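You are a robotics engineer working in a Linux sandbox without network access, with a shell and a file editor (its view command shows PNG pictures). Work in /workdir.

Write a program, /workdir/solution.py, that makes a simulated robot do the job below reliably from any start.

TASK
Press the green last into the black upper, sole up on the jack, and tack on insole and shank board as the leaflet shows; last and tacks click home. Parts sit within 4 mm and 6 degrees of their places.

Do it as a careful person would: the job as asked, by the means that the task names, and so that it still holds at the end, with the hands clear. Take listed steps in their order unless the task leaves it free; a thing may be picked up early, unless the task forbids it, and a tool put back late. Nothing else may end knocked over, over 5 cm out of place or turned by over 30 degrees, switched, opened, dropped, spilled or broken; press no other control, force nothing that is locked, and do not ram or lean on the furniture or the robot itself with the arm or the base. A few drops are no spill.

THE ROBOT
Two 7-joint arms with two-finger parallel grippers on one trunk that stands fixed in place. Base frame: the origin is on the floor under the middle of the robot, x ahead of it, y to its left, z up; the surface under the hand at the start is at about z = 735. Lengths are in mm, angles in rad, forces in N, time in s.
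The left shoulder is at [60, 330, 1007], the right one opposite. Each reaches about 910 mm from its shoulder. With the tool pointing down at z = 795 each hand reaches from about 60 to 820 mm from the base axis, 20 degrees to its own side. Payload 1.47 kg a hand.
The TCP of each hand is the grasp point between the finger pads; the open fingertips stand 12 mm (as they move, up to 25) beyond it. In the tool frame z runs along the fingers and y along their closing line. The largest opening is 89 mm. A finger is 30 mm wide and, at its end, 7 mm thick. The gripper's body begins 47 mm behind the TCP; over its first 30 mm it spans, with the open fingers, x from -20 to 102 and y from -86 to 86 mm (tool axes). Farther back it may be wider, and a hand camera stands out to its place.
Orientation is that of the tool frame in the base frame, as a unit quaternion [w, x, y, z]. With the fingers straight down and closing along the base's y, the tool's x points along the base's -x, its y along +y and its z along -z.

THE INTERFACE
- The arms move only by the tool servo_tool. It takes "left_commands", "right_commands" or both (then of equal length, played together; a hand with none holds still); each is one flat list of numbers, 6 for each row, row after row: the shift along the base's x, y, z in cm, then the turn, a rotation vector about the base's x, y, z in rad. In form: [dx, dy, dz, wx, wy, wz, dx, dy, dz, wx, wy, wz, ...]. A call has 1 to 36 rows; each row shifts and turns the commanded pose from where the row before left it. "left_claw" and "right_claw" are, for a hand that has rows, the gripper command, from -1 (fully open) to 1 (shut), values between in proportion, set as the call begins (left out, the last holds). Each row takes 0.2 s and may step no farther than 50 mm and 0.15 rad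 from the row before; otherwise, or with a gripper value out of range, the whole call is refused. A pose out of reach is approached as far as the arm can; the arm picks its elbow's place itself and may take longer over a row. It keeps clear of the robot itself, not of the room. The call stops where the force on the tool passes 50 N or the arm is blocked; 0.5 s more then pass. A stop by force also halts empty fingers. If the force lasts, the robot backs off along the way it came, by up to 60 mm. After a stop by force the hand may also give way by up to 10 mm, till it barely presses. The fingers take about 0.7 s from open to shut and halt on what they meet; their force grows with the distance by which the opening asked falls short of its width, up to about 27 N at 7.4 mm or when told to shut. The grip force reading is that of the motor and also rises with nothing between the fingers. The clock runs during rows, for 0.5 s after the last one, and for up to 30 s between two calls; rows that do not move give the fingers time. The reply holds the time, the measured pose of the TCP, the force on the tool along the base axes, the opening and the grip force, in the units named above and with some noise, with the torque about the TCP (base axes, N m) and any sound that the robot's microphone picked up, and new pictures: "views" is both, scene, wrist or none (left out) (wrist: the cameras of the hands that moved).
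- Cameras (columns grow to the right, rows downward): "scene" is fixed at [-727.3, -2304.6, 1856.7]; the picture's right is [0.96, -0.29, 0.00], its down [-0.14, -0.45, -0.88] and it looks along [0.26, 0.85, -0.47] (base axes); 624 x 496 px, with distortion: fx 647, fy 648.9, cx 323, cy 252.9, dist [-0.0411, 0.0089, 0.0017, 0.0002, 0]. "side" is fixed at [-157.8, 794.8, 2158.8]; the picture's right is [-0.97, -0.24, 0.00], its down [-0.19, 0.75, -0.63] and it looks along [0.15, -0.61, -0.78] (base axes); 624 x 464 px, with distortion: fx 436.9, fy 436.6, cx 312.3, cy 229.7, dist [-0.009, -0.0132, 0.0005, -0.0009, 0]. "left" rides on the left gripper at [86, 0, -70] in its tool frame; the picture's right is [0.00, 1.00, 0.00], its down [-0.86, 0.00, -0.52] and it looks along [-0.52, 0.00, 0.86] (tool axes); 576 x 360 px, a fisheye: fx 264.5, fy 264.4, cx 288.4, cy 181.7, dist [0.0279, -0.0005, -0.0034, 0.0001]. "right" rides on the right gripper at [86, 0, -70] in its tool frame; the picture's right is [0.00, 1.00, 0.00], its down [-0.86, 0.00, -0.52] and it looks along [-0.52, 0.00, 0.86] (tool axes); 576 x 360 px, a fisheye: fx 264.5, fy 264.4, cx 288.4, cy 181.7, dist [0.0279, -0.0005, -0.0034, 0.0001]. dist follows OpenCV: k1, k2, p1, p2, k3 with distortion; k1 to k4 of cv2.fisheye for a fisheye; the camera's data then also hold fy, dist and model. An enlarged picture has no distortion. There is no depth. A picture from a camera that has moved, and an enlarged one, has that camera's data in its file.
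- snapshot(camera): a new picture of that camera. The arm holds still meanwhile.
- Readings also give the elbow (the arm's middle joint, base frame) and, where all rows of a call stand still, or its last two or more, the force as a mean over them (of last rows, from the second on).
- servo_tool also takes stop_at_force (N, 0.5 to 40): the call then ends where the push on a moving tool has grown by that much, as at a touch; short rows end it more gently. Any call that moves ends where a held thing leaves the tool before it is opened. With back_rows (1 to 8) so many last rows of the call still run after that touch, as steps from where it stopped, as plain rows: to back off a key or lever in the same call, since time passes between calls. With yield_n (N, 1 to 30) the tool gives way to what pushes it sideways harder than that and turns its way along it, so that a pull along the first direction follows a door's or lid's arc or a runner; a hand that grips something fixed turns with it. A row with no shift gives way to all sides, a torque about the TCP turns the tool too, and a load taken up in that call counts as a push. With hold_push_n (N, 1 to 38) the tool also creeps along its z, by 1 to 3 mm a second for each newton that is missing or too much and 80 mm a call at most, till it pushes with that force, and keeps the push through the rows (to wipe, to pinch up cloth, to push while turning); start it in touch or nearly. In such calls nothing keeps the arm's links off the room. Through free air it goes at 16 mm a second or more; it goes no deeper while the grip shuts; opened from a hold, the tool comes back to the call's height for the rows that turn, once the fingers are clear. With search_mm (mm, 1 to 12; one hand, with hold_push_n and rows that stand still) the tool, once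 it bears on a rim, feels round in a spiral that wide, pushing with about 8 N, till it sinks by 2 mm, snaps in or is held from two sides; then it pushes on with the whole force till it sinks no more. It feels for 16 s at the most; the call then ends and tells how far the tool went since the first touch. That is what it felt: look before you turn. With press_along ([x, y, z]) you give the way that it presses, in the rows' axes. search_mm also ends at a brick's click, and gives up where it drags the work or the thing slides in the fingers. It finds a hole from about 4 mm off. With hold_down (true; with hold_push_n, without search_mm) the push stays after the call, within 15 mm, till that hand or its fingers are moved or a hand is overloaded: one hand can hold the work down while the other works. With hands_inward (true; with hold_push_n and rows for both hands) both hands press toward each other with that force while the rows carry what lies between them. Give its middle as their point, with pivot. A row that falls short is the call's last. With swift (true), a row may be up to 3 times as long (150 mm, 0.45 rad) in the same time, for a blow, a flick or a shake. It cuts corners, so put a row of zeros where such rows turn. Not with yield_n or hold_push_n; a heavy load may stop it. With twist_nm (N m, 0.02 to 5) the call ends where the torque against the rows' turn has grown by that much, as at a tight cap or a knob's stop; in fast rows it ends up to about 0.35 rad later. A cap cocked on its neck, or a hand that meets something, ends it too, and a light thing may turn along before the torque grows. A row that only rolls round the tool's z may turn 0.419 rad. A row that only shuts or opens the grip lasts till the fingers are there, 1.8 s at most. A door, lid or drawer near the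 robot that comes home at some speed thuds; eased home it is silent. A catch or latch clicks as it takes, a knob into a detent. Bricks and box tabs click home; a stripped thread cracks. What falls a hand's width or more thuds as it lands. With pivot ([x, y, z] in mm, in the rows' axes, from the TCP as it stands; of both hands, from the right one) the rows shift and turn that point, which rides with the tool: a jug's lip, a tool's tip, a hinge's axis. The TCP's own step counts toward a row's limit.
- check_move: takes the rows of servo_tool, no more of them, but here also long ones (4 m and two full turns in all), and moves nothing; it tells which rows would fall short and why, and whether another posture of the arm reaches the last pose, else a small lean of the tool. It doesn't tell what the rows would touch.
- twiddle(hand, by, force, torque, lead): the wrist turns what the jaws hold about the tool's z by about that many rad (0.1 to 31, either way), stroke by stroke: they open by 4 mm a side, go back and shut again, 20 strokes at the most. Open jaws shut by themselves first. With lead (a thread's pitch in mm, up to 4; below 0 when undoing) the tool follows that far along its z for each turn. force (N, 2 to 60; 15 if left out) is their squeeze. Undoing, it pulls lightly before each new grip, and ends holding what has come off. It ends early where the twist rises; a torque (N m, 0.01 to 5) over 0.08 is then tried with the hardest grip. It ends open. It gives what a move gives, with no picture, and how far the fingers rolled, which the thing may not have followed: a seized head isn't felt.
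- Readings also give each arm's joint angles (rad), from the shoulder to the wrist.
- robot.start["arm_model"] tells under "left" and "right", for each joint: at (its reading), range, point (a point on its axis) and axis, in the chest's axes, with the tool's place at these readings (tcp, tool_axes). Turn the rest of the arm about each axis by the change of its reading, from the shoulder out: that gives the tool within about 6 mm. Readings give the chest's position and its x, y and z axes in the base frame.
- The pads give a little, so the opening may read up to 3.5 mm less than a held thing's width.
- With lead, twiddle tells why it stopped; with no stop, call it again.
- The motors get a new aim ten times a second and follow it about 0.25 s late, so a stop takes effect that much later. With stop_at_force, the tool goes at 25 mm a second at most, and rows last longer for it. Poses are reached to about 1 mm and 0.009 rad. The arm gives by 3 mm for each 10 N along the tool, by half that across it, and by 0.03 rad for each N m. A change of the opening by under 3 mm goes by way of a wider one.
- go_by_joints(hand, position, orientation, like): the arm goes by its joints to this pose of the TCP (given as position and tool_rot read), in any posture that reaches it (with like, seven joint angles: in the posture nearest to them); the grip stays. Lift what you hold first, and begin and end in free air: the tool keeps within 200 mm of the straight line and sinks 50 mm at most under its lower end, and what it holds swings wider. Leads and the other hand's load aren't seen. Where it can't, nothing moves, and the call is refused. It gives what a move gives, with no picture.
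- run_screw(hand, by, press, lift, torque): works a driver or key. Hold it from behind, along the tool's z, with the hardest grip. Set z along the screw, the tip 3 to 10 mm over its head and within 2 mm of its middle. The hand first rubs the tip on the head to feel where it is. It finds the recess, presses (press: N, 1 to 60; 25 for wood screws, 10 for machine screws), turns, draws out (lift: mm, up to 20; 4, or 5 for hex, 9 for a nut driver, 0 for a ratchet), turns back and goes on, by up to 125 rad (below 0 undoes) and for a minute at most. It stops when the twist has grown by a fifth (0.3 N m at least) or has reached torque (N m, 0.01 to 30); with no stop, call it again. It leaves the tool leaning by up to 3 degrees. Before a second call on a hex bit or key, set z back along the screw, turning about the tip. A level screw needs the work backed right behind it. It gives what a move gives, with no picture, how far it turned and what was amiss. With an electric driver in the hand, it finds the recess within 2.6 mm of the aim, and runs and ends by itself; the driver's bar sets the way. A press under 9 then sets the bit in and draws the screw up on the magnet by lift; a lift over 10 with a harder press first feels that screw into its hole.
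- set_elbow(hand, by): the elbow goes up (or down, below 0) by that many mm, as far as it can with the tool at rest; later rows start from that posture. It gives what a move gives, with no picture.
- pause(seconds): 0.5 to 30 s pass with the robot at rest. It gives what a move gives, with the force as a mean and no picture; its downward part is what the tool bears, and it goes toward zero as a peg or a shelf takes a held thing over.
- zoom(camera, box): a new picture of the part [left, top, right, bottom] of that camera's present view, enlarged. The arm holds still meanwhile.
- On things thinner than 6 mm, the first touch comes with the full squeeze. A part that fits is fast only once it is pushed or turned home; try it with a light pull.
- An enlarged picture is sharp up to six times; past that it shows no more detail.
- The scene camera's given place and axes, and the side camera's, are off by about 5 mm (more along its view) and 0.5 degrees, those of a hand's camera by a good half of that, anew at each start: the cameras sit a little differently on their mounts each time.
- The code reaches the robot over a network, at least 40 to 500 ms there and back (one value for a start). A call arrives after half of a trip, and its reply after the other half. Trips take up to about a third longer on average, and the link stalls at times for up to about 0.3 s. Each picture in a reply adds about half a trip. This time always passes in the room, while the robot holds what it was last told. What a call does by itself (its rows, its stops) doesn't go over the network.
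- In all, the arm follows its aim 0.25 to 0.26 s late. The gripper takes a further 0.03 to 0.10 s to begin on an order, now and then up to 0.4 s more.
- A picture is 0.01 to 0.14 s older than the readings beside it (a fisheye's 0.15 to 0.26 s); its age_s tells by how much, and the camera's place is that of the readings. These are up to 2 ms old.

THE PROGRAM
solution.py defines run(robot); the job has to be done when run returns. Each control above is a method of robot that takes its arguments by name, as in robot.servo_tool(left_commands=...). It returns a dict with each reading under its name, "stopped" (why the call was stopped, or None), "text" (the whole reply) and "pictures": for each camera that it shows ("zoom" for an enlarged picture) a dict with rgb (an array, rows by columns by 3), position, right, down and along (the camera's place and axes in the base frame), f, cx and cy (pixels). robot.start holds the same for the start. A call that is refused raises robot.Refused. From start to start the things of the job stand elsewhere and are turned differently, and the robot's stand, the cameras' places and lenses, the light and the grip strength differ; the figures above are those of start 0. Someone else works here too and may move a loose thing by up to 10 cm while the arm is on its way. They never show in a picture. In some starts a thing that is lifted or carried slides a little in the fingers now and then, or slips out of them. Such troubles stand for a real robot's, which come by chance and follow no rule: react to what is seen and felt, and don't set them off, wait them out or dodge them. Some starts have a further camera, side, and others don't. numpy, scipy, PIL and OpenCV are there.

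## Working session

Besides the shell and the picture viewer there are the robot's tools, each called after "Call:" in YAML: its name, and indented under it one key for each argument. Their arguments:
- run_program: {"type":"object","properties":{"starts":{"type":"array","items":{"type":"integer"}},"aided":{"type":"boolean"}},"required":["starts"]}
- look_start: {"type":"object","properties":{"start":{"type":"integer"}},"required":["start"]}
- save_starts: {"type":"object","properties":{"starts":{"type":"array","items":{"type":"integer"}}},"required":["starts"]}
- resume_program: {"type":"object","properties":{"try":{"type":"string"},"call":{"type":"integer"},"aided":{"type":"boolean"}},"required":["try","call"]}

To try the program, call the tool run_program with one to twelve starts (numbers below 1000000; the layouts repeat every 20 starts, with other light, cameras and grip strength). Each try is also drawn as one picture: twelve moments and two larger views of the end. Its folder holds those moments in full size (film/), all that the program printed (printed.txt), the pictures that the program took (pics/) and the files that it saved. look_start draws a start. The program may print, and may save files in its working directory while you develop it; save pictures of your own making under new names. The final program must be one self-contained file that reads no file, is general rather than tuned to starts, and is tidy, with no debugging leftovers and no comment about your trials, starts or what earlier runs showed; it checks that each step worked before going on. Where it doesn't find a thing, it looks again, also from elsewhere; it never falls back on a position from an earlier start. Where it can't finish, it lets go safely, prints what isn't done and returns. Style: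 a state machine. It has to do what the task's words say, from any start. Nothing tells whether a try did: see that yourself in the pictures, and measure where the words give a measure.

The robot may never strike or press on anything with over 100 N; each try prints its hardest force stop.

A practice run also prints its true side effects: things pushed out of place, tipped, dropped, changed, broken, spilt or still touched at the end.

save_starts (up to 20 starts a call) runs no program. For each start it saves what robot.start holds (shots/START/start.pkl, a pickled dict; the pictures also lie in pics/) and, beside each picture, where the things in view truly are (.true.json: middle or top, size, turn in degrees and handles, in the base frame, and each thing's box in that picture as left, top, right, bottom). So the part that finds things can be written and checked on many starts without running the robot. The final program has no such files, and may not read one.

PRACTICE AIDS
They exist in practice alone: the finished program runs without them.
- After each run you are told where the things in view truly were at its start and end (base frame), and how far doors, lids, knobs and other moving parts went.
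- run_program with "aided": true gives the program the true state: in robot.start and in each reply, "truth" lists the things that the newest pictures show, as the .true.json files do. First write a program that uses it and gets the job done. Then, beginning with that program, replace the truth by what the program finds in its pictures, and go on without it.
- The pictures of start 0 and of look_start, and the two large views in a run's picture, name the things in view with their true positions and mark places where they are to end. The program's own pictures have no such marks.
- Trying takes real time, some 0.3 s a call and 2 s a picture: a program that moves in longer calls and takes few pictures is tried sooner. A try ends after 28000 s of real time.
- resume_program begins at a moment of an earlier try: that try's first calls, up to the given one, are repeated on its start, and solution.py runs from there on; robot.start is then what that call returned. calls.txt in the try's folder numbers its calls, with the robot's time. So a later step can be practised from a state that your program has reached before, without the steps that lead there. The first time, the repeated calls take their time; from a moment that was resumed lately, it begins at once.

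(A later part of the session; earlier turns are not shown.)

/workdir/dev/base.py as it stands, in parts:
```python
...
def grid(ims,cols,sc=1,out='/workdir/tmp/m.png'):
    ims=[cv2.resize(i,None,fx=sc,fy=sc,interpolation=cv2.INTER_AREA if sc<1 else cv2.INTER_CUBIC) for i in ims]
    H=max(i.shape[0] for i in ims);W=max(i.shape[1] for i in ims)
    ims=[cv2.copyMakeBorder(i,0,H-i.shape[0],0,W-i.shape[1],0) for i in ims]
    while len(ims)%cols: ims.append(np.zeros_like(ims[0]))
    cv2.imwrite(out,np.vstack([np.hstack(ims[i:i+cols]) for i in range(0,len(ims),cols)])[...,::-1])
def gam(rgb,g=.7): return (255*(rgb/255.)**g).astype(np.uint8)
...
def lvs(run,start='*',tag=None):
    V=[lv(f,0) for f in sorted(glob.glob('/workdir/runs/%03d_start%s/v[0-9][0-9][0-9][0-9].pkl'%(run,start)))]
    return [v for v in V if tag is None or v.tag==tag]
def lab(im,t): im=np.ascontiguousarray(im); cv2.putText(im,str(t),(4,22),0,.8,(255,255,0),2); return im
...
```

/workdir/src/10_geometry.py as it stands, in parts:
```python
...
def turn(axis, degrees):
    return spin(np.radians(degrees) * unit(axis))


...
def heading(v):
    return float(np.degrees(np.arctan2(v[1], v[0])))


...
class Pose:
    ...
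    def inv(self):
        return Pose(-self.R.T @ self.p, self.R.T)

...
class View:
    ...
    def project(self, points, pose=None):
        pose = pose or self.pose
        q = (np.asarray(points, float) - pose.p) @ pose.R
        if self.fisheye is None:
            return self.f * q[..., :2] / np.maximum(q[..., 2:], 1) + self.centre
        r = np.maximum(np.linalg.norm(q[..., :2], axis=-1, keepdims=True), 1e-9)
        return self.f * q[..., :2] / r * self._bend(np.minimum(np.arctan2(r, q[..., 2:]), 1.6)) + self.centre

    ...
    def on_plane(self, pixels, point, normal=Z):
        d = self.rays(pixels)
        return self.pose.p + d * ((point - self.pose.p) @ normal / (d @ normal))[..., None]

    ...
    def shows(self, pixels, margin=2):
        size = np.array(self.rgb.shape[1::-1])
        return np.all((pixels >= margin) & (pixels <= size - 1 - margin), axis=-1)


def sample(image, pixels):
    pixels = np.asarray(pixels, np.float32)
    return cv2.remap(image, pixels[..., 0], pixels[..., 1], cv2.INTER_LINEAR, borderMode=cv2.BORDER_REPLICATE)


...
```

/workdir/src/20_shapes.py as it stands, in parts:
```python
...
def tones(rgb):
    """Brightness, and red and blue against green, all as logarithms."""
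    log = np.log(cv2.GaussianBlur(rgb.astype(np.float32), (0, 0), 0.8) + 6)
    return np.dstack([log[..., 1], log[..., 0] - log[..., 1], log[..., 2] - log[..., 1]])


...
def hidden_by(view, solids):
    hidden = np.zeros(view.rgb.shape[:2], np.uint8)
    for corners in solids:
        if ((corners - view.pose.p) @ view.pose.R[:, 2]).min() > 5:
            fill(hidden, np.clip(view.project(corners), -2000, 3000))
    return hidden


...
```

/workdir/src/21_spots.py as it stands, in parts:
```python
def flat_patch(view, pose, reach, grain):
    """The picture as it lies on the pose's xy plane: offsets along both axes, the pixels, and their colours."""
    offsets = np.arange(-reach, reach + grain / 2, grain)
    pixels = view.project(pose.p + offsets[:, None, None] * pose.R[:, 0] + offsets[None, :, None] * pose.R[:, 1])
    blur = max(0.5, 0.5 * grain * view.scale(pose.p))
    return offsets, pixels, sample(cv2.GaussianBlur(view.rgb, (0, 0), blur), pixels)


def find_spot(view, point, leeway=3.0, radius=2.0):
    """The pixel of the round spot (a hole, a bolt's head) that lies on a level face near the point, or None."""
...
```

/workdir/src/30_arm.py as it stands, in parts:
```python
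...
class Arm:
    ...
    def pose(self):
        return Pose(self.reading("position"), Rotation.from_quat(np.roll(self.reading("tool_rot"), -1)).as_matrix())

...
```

Call:
run_program:
  starts: [0,6,10,15,19,12]
  aided: true

```text
start 0: the program ran to its end; ended at 131 s after 64 calls; force stops 0; side effects: none; picture: runs/018_start0/film.png
truly, at the start (base frame, mm): moulded upper middle [683.0, 230.0, 773.0], turned 2.0 degrees; punched insole middle [619.0, -32.0, 750.0], turned -1.0 degrees; shank board middle [563.0, -120.0, 750.0], turned -1.0 degrees; tack-holed last middle [660.0, 357.0, 777.0], turned 0.0 degrees; insole tack middle [499.0, 73.0, 741.0], turned 143.0 degrees; insole tack middle [505.0, -193.0, 741.0], turned -67.0 degrees; insole tack middle [748.0, -184.0, 741.0], turned 106.0 degrees; steel shank strip middle [560.0, -288.0, 750.0], turned 0.0 degrees; chestnut lift middle [520.0, -375.0, 752.0], turned 0.0 degrees; tack block middle [630.0, -200.0, 746.0], turned -90.0 degrees; insole rest middle [618.0, -66.0, 742.0], turned -91.0 degrees; ribbed heel tip middle [598.0, -375.0, 753.0], turned -90.0 degrees; cork filler middle [685.0, -288.0, 751.0], turned 0.0 degrees; soling parts board middle [635.0, -390.0, 742.0], turned -90.0 degrees; tan lift middle [674.0, -375.0, 752.0], turned 0.0 degrees; left-foot leather outsole middle [635.0, -479.0, 751.0], turned 0.0 degrees
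truly, at the end (base frame, mm): moulded upper middle [683.0, 230.0, 773.0], turned 2.0 degrees; punched insole middle [619.0, -32.0, 750.0], turned -1.0 degrees; shank board middle [563.0, -120.0, 750.0], turned -1.0 degrees; tack-holed last middle [660.0, 357.0, 777.0], turned 0.0 degrees; insole tack middle [499.0, 73.0, 741.0], turned 143.0 degrees; insole tack middle [505.0, -193.0, 741.0], turned -67.0 degrees; insole tack middle [748.0, -184.0, 741.0], turned 106.0 degrees; chestnut lift middle [520.0, -375.0, 752.0], turned 0.0 degrees; steel shank strip middle [560.0, -288.0, 750.0], turned 0.0 degrees; ribbed heel tip middle [598.0, -375.0, 753.0], turned -90.0 degrees; soling parts board middle [635.0, -390.0, 742.0], turned -90.0 degrees; left-foot leather outsole middle [635.0, -479.0, 751.0], turned 0.0 degrees; tan lift middle [674.0, -375.0, 752.0], turned 0.0 degrees

start 6: the program ran to its end; ended at 115 s after 63 calls; force stops 0; side effects: none; picture: runs/018_start6/film.png
truly, at the start (base frame, mm): moulded upper middle [403.0, 249.0, 773.0], turned 2.0 degrees; punched insole middle [400.0, -30.0, 750.0], turned 0.0 degrees; shank board middle [345.0, -120.0, 750.0], turned 0.0 degrees; tack-holed last middle [458.0, 370.0, 777.0], turned -2.0 degrees; insole tack middle [257.0, -195.0, 741.0], turned -49.0 degrees; insole tack middle [380.0, -200.0, 757.0], turned 90.0 degrees; insole tack middle [426.0, 47.0, 747.0], turned 10.0 degrees; insole rest middle [400.0, -65.0, 742.0], turned -90.0 degrees; tack block middle [380.0, -200.0, 746.0], turned -90.0 degrees; cork filler middle [435.0, -288.0, 751.0], turned 0.0 degrees; steel shank strip middle [310.0, -288.0, 750.0], turned 0.0 degrees; ribbed heel tip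 middle [348.0, -375.0, 753.0], turned -90.0 degrees; tan lift middle [424.0, -375.0, 752.0], turned 0.0 degrees; chestnut lift middle [270.0, -375.0, 752.0], turned 0.0 degrees; lasting leaflet middle [720.0, 25.0, 868.0], turned -92.0 degrees; dark lift middle [502.0, -375.0, 752.0], turned 0.0 degrees
truly, at the end (base frame, mm): moulded upper middle [403.0, 249.0, 773.0], turned 2.0 degrees; punched insole middle [400.0, -30.0, 750.0], turned 0.0 degrees; shank board middle [345.0, -120.0, 750.0], turned 0.0 degrees; tack-holed last middle [458.0, 370.0, 777.0], turned -2.0 degrees; insole tack middle [257.0, -195.0, 741.0], turned -49.0 degrees; insole tack middle [380.0, -200.0, 757.0], turned 90.0 degrees; insole tack middle [426.0, 47.0, 747.0], turned 10.0 degrees; ribbed heel tip middle [348.0, -375.0, 753.0], turned -90.0 degrees; tan lift middle [424.0, -375.0, 752.0], turned 0.0 degrees; chestnut lift middle [270.0, -375.0, 752.0], turned 0.0 degrees; soling parts board middle [385.0, -390.0, 742.0], turned -90.0 degrees; left-foot leather outsole middle [385.0, -480.0, 751.0], turned 0.0 degrees; steel shank strip middle [310.0, -288.0, 750.0], turned 0.0 degrees; cork filler middle [435.0, -288.0, 751.0], turned 0.0 degrees; dark lift middle [502.0, -375.0, 752.0], turned 0.0 degrees; tack block middle [380.0, -200.0, 746.0], turned -90.0 degrees

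start 10: the program ran to its end; ended at 98 s after 63 calls; force stops 0; side effects: none; picture: runs/018_start10/film.png
truly, at the start (base frame, mm): moulded upper middle [408.0, 244.0, 773.0], turned -2.0 degrees; punched insole middle [450.0, -30.0, 750.0], turned 0.0 degrees; shank board middle [395.0, -120.0, 750.0], turned 0.0 degrees; tack-holed last middle [455.0, 375.0, 777.0], turned -2.0 degrees; insole tack middle [296.0, 135.0, 741.0], turned -169.0 degrees; insole tack middle [317.0, -192.0, 741.0], turned -42.0 degrees; insole tack middle [634.0, -109.0, 741.0], turned 73.0 degrees; tack block middle [430.0, -200.0, 746.0], turned -90.0 degrees; insole rest middle [450.0, -65.0, 742.0], turned -90.0 degrees; steel shank strip middle [360.0, -288.0, 750.0], turned 0.0 degrees; cork filler middle [485.0, -288.0, 751.0], turned 0.0 degrees; ribbed heel tip middle [398.0, -375.0, 753.0], turned -90.0 degrees; lasting leaflet middle [762.0, 174.0, 868.0], turned -95.0 degrees; chestnut lift middle [320.0, -375.0, 752.0], turned 0.0 degrees; tan lift middle [474.0, -375.0, 752.0], turned 0.0 degrees; soling parts board middle [435.0, -390.0, 742.0], turned -90.0 degrees
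truly, at the end (base frame, mm): moulded upper middle [408.0, 244.0, 773.0], turned -2.0 degrees; punched insole middle [450.0, -30.0, 750.0], turned 0.0 degrees; shank board middle [395.0, -120.0, 750.0], turned 0.0 degrees; tack-holed last middle [455.0, 375.0, 777.0], turned -2.0 degrees; insole tack middle [296.0, 135.0, 741.0], turned -169.0 degrees; insole tack middle [317.0, -192.0, 741.0], turned -42.0 degrees; insole tack middle [634.0, -109.0, 741.0], turned 73.0 degrees; ribbed heel tip middle [398.0, -375.0, 753.0], turned -90.0 degrees; chestnut lift middle [320.0, -375.0, 752.0], turned 0.0 degrees; steel shank strip middle [360.0, -288.0, 750.0], turned 0.0 degrees; tan lift middle [474.0, -375.0, 752.0], turned 0.0 degrees; soling parts board middle [435.0, -390.0, 742.0], turned -90.0 degrees; left-foot leather outsole middle [435.0, -480.0, 751.0], turned 0.0 degrees; cork filler middle [485.0, -288.0, 751.0], turned 0.0 degrees; dark lift middle [552.0, -375.0, 752.0], turned 0.0 degrees; tack block middle [430.0, -200.0, 746.0], turned -90.0 degrees

start 15: the program ran to its end; ended at 136 s after 63 calls; force stops 0; side effects: none; picture: runs/018_start15/film.png
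truly, at the start (base frame, mm): moulded upper middle [523.0, 190.0, 773.0], turned 4.0 degrees; punched insole middle [450.0, -80.0, 750.0], turned 0.0 degrees; shank board middle [395.0, -170.0, 750.0], turned 0.0 degrees; tack-holed last middle [454.0, 316.0, 777.0], turned -2.0 degrees; insole tack middle [312.0, 15.0, 747.0], turned -101.0 degrees; insole tack middle [318.0, -227.0, 741.0], turned 94.0 degrees; insole tack middle [634.0, -212.0, 741.0], turned 85.0 degrees; tack block middle [430.0, -250.0, 746.0], turned -90.0 degrees; cork filler middle [485.0, -338.0, 751.0], turned 0.0 degrees; steel shank strip middle [360.0, -338.0, 750.0], turned 0.0 degrees; insole rest middle [450.0, -115.0, 742.0], turned -90.0 degrees; tan lift middle [474.0, -425.0, 752.0], turned 0.0 degrees; ribbed heel tip middle [398.0, -425.0, 753.0], turned -90.0 degrees; dark lift middle [552.0, -425.0, 752.0], turned 0.0 degrees; soling parts board middle [435.0, -440.0, 742.0], turned -90.0 degrees; chestnut lift middle [320.0, -425.0, 752.0], turned 0.0 degrees
truly, at the end (base frame, mm): moulded upper middle [523.0, 190.0, 773.0], turned 4.0 degrees; punched insole middle [450.0, -80.0, 750.0], turned 0.0 degrees; shank board middle [395.0, -170.0, 750.0], turned 0.0 degrees; tack-holed last middle [454.0, 316.0, 777.0], turned -2.0 degrees; insole tack middle [312.0, 15.0, 747.0], turned -101.0 degrees; insole tack middle [318.0, -227.0, 741.0], turned 94.0 degrees; insole tack middle [634.0, -212.0, 741.0], turned 85.0 degrees; steel shank strip middle [360.0, -338.0, 750.0], turned 0.0 degrees; ribbed heel tip middle [398.0, -425.0, 753.0], turned -90.0 degrees; chestnut lift middle [320.0, -425.0, 752.0], turned 0.0 degrees; tan lift middle [474.0, -425.0, 752.0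], turned 0.0 degrees; soling parts board middle [435.0, -440.0, 742.0], turned -90.0 degrees; cork filler middle [485.0, -338.0, 751.0], turned 0.0 degrees; tack block middle [430.0, -250.0, 746.0], turned -90.0 degrees; left-foot leather outsole middle [435.0, -530.0, 751.0], turned 0.0 degrees; dark lift middle [552.0, -425.0, 752.0], turned 0.0 degrees

start 19: the program ran to its end; ended at 102 s after 63 calls; force stops 0; side effects: none; picture: runs/018_start19/film.png
truly, at the start (base frame, mm): moulded upper middle [404.0, 241.0, 773.0], turned 3.0 degrees; punched insole middle [400.0, -30.0, 750.0], turned 0.0 degrees; shank board middle [345.0, -120.0, 750.0], turned 0.0 degrees; tack-holed last middle [364.0, 371.0, 777.0], turned -4.0 degrees; insole tack middle [284.0, 57.0, 753.0], turned 158.0 degrees; insole tack middle [342.0, -229.0, 741.0], turned 4.0 degrees; insole tack middle [597.0, -130.0, 741.0], turned -102.0 degrees; insole rest middle [400.0, -65.0, 742.0], turned -90.0 degrees; tack block middle [343.0, -192.0, 746.0], turned -89.0 degrees; lasting leaflet middle [690.0, 148.0, 868.0], turned -79.0 degrees; cork filler middle [435.0, -288.0, 751.0], turned 0.0 degrees; steel shank strip middle [310.0, -288.0, 750.0], turned 0.0 degrees; ribbed heel tip middle [348.0, -375.0, 753.0], turned -90.0 degrees; tan lift middle [424.0, -375.0, 752.0], turned 0.0 degrees
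truly, at the end (base frame, mm): moulded upper middle [346.0, 258.0, 773.0], turned 2.0 degrees; punched insole middle [400.0, -30.0, 750.0], turned 0.0 degrees; shank board middle [345.0, -120.0, 750.0], turned 0.0 degrees; tack-holed last middle [364.0, 371.0, 777.0], turned -4.0 degrees; insole tack middle [284.0, 57.0, 753.0], turned 158.0 degrees; insole tack middle [342.0, -229.0, 741.0], turned 4.0 degrees; insole tack middle [597.0, -130.0, 741.0], turned -102.0 degrees; ribbed heel tip middle [348.0, -375.0, 753.0], turned -90.0 degrees; tan lift middle [424.0, -375.0, 752.0], turned 0.0 degrees; chestnut lift middle [270.0, -375.0, 752.0], turned 0.0 degrees; soling parts board middle [385.0, -390.0, 742.0], turned -90.0 degrees; left-foot leather outsole middle [385.0, -480.0, 751.0], turned 0.0 degrees; steel shank strip middle [310.0, -288.0, 750.0], turned 0.0 degrees; cork filler middle [435.0, -288.0, 751.0], turned 0.0 degrees; dark lift middle [502.0, -375.0, 752.0], turned 0.0 degrees; tack block middle [343.0, -192.0, 746.0], turned -89.0 degrees

start 12: the program ran to its end; ended at 115 s after 63 calls; force stops 0; side effects: none; picture: runs/018_start12/film.png
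truly, at the start (base frame, mm): moulded upper middle [421.0, 197.0, 773.0], turned 0.0 degrees; punched insole middle [421.0, -92.0, 750.0], turned 0.0 degrees; shank board middle [366.0, -182.0, 750.0], turned 0.0 degrees; tack-holed last middle [356.0, 317.0, 777.0], turned -4.0 degrees; insole tack middle [236.0, -183.0, 741.0], turned -135.0 degrees; insole tack middle [254.0, -250.0, 741.0], turned 10.0 degrees; insole tack middle [500.0, -252.0, 741.0], turned -166.0 degrees; cork filler middle [435.0, -338.0, 751.0], turned 0.0 degrees; tan lift middle [424.0, -425.0, 752.0], turned 0.0 degrees; tack block middle [380.0, -250.0, 746.0], turned -90.0 degrees; ribbed heel tip middle [348.0, -425.0, 753.0], turned -90.0 degrees; steel shank strip middle [310.0, -338.0, 750.0], turned 0.0 degrees; dark lift middle [502.0, -425.0, 752.0], turned 0.0 degrees; soling parts board middle [385.0, -440.0, 742.0], turned -90.0 degrees; chestnut lift middle [270.0, -425.0, 752.0], turned 0.0 degrees; left-foot leather outsole middle [385.0, -530.0, 751.0], turned 0.0 degrees
truly, at the end (base frame, mm): moulded upper middle [421.0, 197.0, 773.0], turned 0.0 degrees; punched insole middle [421.0, -92.0, 750.0], turned 0.0 degrees; shank board middle [366.0, -182.0, 750.0], turned 0.0 degrees; tack-holed last middle [356.0, 317.0, 777.0], turned -4.0 degrees; insole tack middle [236.0, -183.0, 741.0], turned -135.0 degrees; insole tack middle [254.0, -250.0, 741.0], turned 10.0 degrees; insole tack middle [500.0, -252.0, 741.0], turned -166.0 degrees; ribbed heel tip middle [348.0, -425.0, 753.0], turned -90.0 degrees; steel shank strip middle [310.0, -338.0, 750.0], turned 0.0 degrees; tan lift middle [424.0, -425.0, 752.0], turned 0.0 degrees; cork filler middle [435.0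, -338.0, 751.0], turned 0.0 degrees; chestnut lift middle [270.0, -425.0, 752.0], turned 0.0 degrees; soling parts board middle [385.0, -440.0, 742.0], turned -90.0 degrees; tack block middle [380.0, -250.0, 746.0], turned -90.0 degrees; dark lift middle [502.0, -425.0, 752.0], turned 0.0 degrees; left-foot leather outsole middle [385.0, -530.0, 751.0], turned 0.0 degrees
```

```bash
cd /workdir
python3 - <<'E'
exec(open('/workdir/dev/base.py').read())
for v in lvs(18,19): print(v.n,v.tag,v.truth['moulded upper'][0]['centre'],v.tools[v.arm][0].round(),end=' | ') if v.n>40 else None
ims=[]
for s in(0,6,10,15,19):
    V=lvs(18,s); ims.append(lab(gam(V[4].rgb,.8),s))
    T=[v for v in V if v.tag=='tack']
    J=np.array(V[0].truth['punched insole'][0]['centre'])+[0,130,0]
    c=[v.on_plane(np.array([288,288.]),np.array([0,0,741.])) for v in T]
    i=int(np.argmin([abs(p[1]-J[1]) for p in c]))//2*2
    ims+=[lab(gam(v.rgb,.8),v.n) for v in T[i:i+2]]
grid(ims,6,.46)
E
```

```text
41 cal [404.0, 241.0, 773.0] [352. -65. 908.] | 43 cal [404.0, 241.0, 773.0] [357. -21. 904.] | 45 cal [404.0, 241.0, 773.0] [299. -46. 883.] | 47 cal [404.0, 241.0, 773.0] [306. -35. 886.] | 49 jack [404.0, 241.0, 773.0] [362. 102. 946.] | 51 moulded upper [404.0, 241.0, 773.0] [366. 242. 970.] | 53 moulded upper [404.0, 241.0, 773.0] [366. 380. 912.] | 56 moulded upper [346.0, 258.0, 773.0] [265. 203. 911.] | 58 tack-holed last [346.0, 258.0, 773.0] [337. 344. 973.] | 60 tack-holed last [346.0, 258.0, 773.0] [326. 510. 916.] | 62 tack-holed last [346.0, 258.0, 773.0] [244. 397. 934.] | 
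```

View /workdir/tmp/m.png

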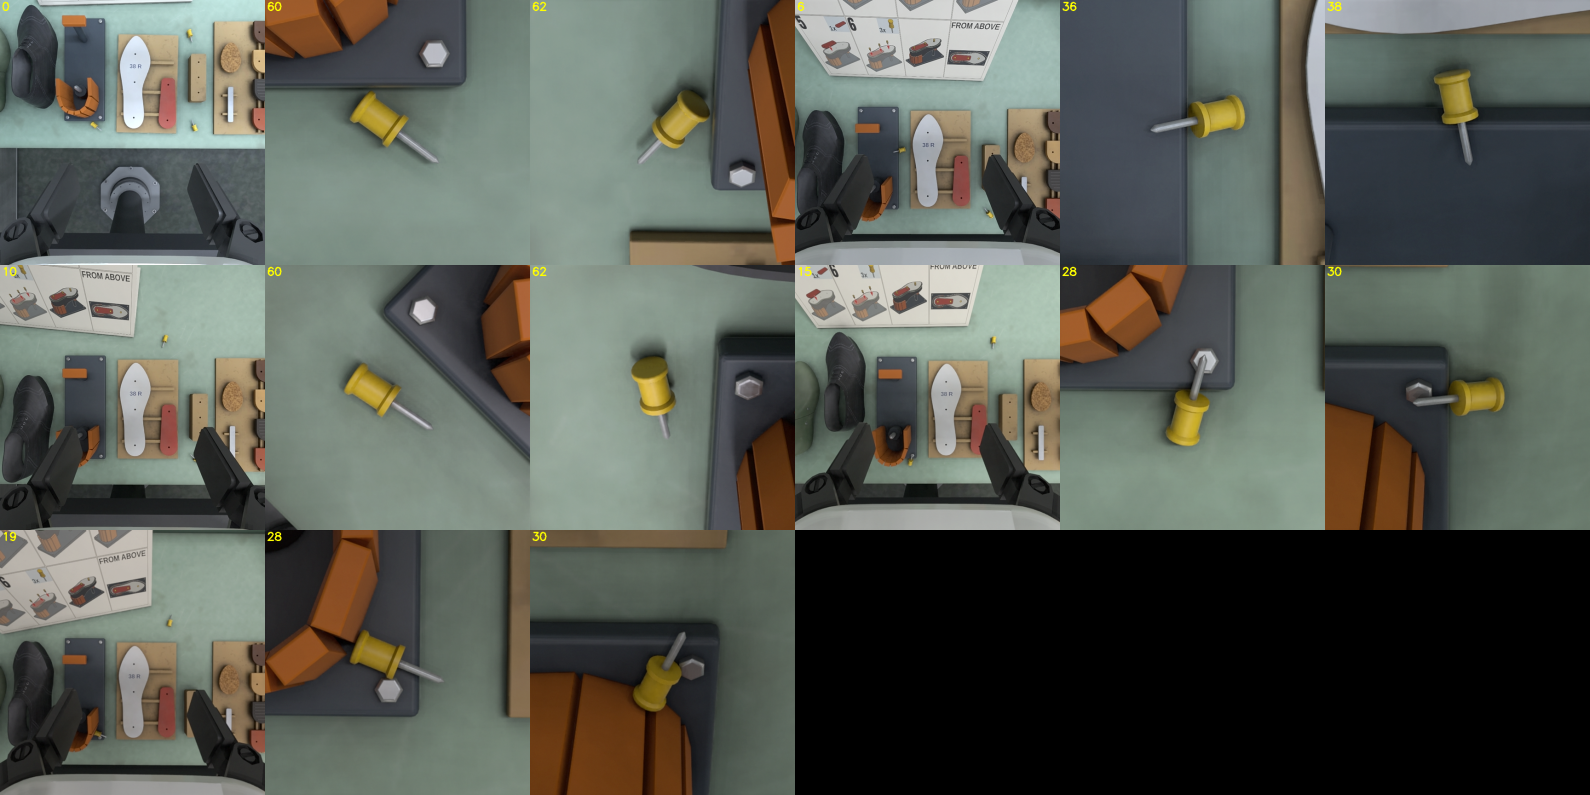

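```bash
cd /workdir
cat >> dev/base.py <<'E'
DATA=[(17,1),(17,2),(17,3),(18,0),(18,6),(18,10),(18,15),(18,19),(18,12)]
def TT(v,n,i=0):
    t=v.truth[n][i]; return Pose(t['centre'],turn(Z,t['yaw']))
E
cat > tmp/t3.py <<'E'
exec(open('/workdir/dev/base.py').read())
S={}
def add(k,v,p,r=1):
    u=v.project(p)
    if v.shows(u,5) and not hidden_by(v,v.hands)[int(u[1]),int(u[0])]:
        S.setdefault(k,[]).append(sample(T,u[None,None])[0,0]); S.setdefault(k+'-rel',[]).append(S[k][-1]-ref)
for r,s in DATA:
  for v in lvs(r,s):
    T=tones(v.rgb); I=TT(v,'punched insole')
    g=(T[...,1]<-.06)&(T[...,1]>-.45)&(T[...,2]<.03)&(T[...,2]>-.3)&(T[...,0]>4.2)
    if g.mean()<.03: print('no bench',s,v.n); continue
    ref=np.median(T[g&(T[...,0]>=np.percentile(T[g][:,0],40))],0); S.setdefault('ref',[]).append(ref)
    if v.tag in('survey','cal','jack') and v.pose.R[2,2]<-.95:
        add('white',v,I@[20,0,2]); add('red',v,TT(v,'shank board')@[0,0,2]); add('tan',v,I@[100,-90,-8]); add('plate',v,I@[35,130,-3]);add('orange',v,I@[85,132,64])
        add('bench',v,I@[150,0,-15])
    if v.tag in('survey','moulded upper','tack-holed last') and v.pose.R[2,2]<-.95:
        add('upper',v,TT(v,'moulded upper')@[70,0,0]); add('last',v,TT(v,'tack-holed last')@[60,0,0])
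    if v.tag in('survey','tack'):
        for t in v.truth['insole tack']:
            if t['tilt']==90 and v.pose.R[2,2]<-.95: add('yellow',v,np.array(t['centre'])-8*turn(Z,t['yaw']+90)@X)
for k in sorted(S):
    print('%-11s'%k,len(S[k]),*[np.percentile(np.array(S[k])[:,i],[4,50,96]) for i in range(3)])
E
python3 tmp/t3.py
```

```text
bench       45 [4.84 5.05 5.37] [-0.22 -0.15 -0.12] [-0.13 -0.11 -0.04]
bench-rel   45 [-0.21 -0.01  0.07] [-0.01 -0.    0.01] [-0.02 -0.01  0.  ]
last        37 [4.21 4.38 4.66] [-0.15 -0.13 -0.08] [-0.22 -0.18 -0.15]
last-rel    37 [-0.88 -0.6  -0.33] [-0.    0.02  0.05] [-0.11 -0.09 -0.05]
orange      38 [3.73 4.34 4.68] [-0.17  0.6   0.67] [-0.86 -0.64  0.16]
orange-rel  38 [-1.52 -0.7  -0.48] [0.02 0.76 0.8 ] [-0.75 -0.55  0.22]
plate       47 [3.67 4.14 4.42] [-0.14 -0.07 -0.03] [0.04 0.08 0.13]
plate-rel   47 [-1.41 -0.92 -0.7 ] [0.03 0.08 0.1 ] [0.16 0.18 0.2 ]
red         38 [3.87 4.14 4.45] [0.65 0.75 0.78] [-0.15 -0.12 -0.04]
red-rel     38 [-1.16 -0.9  -0.74] [0.86 0.9  0.93] [-0.04 -0.02 -0.  ]
ref         249 [4.65 5.   5.36] [-0.22 -0.15 -0.12] [-0.13 -0.1  -0.04]
tan         43 [4.72 4.93 5.24] [0.11 0.17 0.21] [-0.37 -0.34 -0.27]
tan-rel     43 [-0.29 -0.11  0.02] [0.3  0.33 0.35] [-0.25 -0.24 -0.2 ]
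upper       45 [3.36 3.83 4.14] [-0.06 -0.01  0.04] [-0.    0.04  0.07]
upper-rel   45 [-1.75 -1.18 -0.78] [0.09 0.14 0.16] [0.11 0.13 0.16]
white       62 [4.96 5.17 5.42] [-0.07 -0.01  0.03] [-0.02  0.01  0.08]
white-rel   62 [-0.11  0.13  0.25] [0.13 0.14 0.15] [0.1  0.11 0.13]
yellow      78 [4.25 5.03 5.5 ] [-0.06  0.15  0.23] [-1.37 -0.97 -0.12]
yellow-rel  78 [-0.77  0.01  0.22] [0.09 0.31 0.36] [-1.3  -0.87 -0.01]
```

```bash
cd /workdir; cat > tmp/t4.py <<'E'
exec(open('/workdir/dev/base.py').read())
# outlines of the sheets from run 10 view 32 / run 17 start 1 cal view
v=lvs(17,1,'cal')[0]
for name,P,holes,test in(('insole',TT(v,'punched insole'),(0,-94.5),lambda t:(t[...,0]>4.7)&(t[...,2]>-.06)&(t[...,1]>-.1)),('shank',TT(v,'shank board')@Pose([50,0,0]),(0,-94.5),lambda t:t[...,1]>.5)):
    P.p[2]=752
    H=[v.on_plane(find_spot(v,P@[x,0,0],9),P.p) for x in holes]
    sc=94.5/np.linalg.norm(H[0]-H[1]); Q=Pose(H[0],turn(Z,heading(H[0]-H[1]))); print(name,sc)
    if name=='insole': print('toe',(Q.inv@v.on_plane(find_spot(v,Q@[75,0,0],5),Q.p))*sc)
    o,px,pa=flat_patch(v,Q,150,.25); m=test(tones(pa)).astype(np.uint8); m=ndimage.binary_fill_holes(m)
    lb,_=ndimage.label(m); m=lb==lb[len(o)//2-40,len(o)//2]
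    xs=o[m.any(1)]*sc; print(xs[0],xs[-1])
    for x in ([-122,-118,-110,-100,-85,-70,-53,-35,-20,0,25,45,60,80,100,115,122] if name=='insole' else [-115,-110,-103,-94,-70,-53,-35,10,16]):
        r=o[m[np.argmin(abs(o*sc-x))]]*sc; print((x,round(r[-1],1),round(r[0],1)) if len(r) else x,end=', ')
    print()
ims=[]
for v in (lvs(17,1,'jack')[0],lvs(18,0,'survey')[3]):
    J=TT(v,'punched insole')@Pose([0,130,0]); J.p[2]=812
    if len(ims): ims.append(gam(v.rgb,.8)); continue
    o,px,pa=flat_patch(v,J,144,.5); pa=np.ascontiguousarray(gam(pa)[::-1,::-1])
    for k in range(288%40,577,40): pa[k,::4]=255; pa[::4,k]=255
    ims.append(pa); print([np.round(J.inv@v.on_plane(find_spot(v,J@[x,y,-62],12,4.5),J@[0,0,-62]),1) for x in(-129,129) for y in(-44,44)])
grid(ims,2,1.2)
E
python3 tmp/t4.py | sed 's/np.float64//g'
```

```text
insole 1.0084543439255111
toe [74.71 -0.08  0.  ]
-122.5272027869496 122.77931637293098
(-122, (5.3), (-5.8)), (-118, (14.1), (-14.1)), (-110, (21.4), (-21.2)), (-100, (25.0), (-25.0)), (-85, (26.5), (-26.0)), (-70, (27.5), (-25.2)), (-53, (27.7), (-23.2)), (-35, (28.7), (-20.9)), (-20, (30.5), (-20.7)), (0, (33.3), (-24.2)), (25, (37.8), (-33.3)), (45, (39.6), (-39.3)), (60, (37.6), (-40.1)), (80, (31.5), (-35.3)), (100, (21.4), (-26.0)), (115, (10.6), (-15.1)), (122, (1.8), (-5.8)), 
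shank 1.006830342641608
-116.28890457510573 17.871238581888544
(-115, (7.6), (-7.6)), (-110, (16.1), (-15.9)), (-103, (21.4), (-20.6)), (-94, (23.9), (-22.7)), (-70, (23.4), (-21.6)), (-53, (21.9), (-20.9)), (-35, (20.9), (-20.1)), (10, (18.4), (-17.4)), (16, (13.8), (-13.1)), 
[array([nan, nan, nan]), array([nan, nan, nan]), array([nan, nan, nan]), array([nan, nan, nan])]
```

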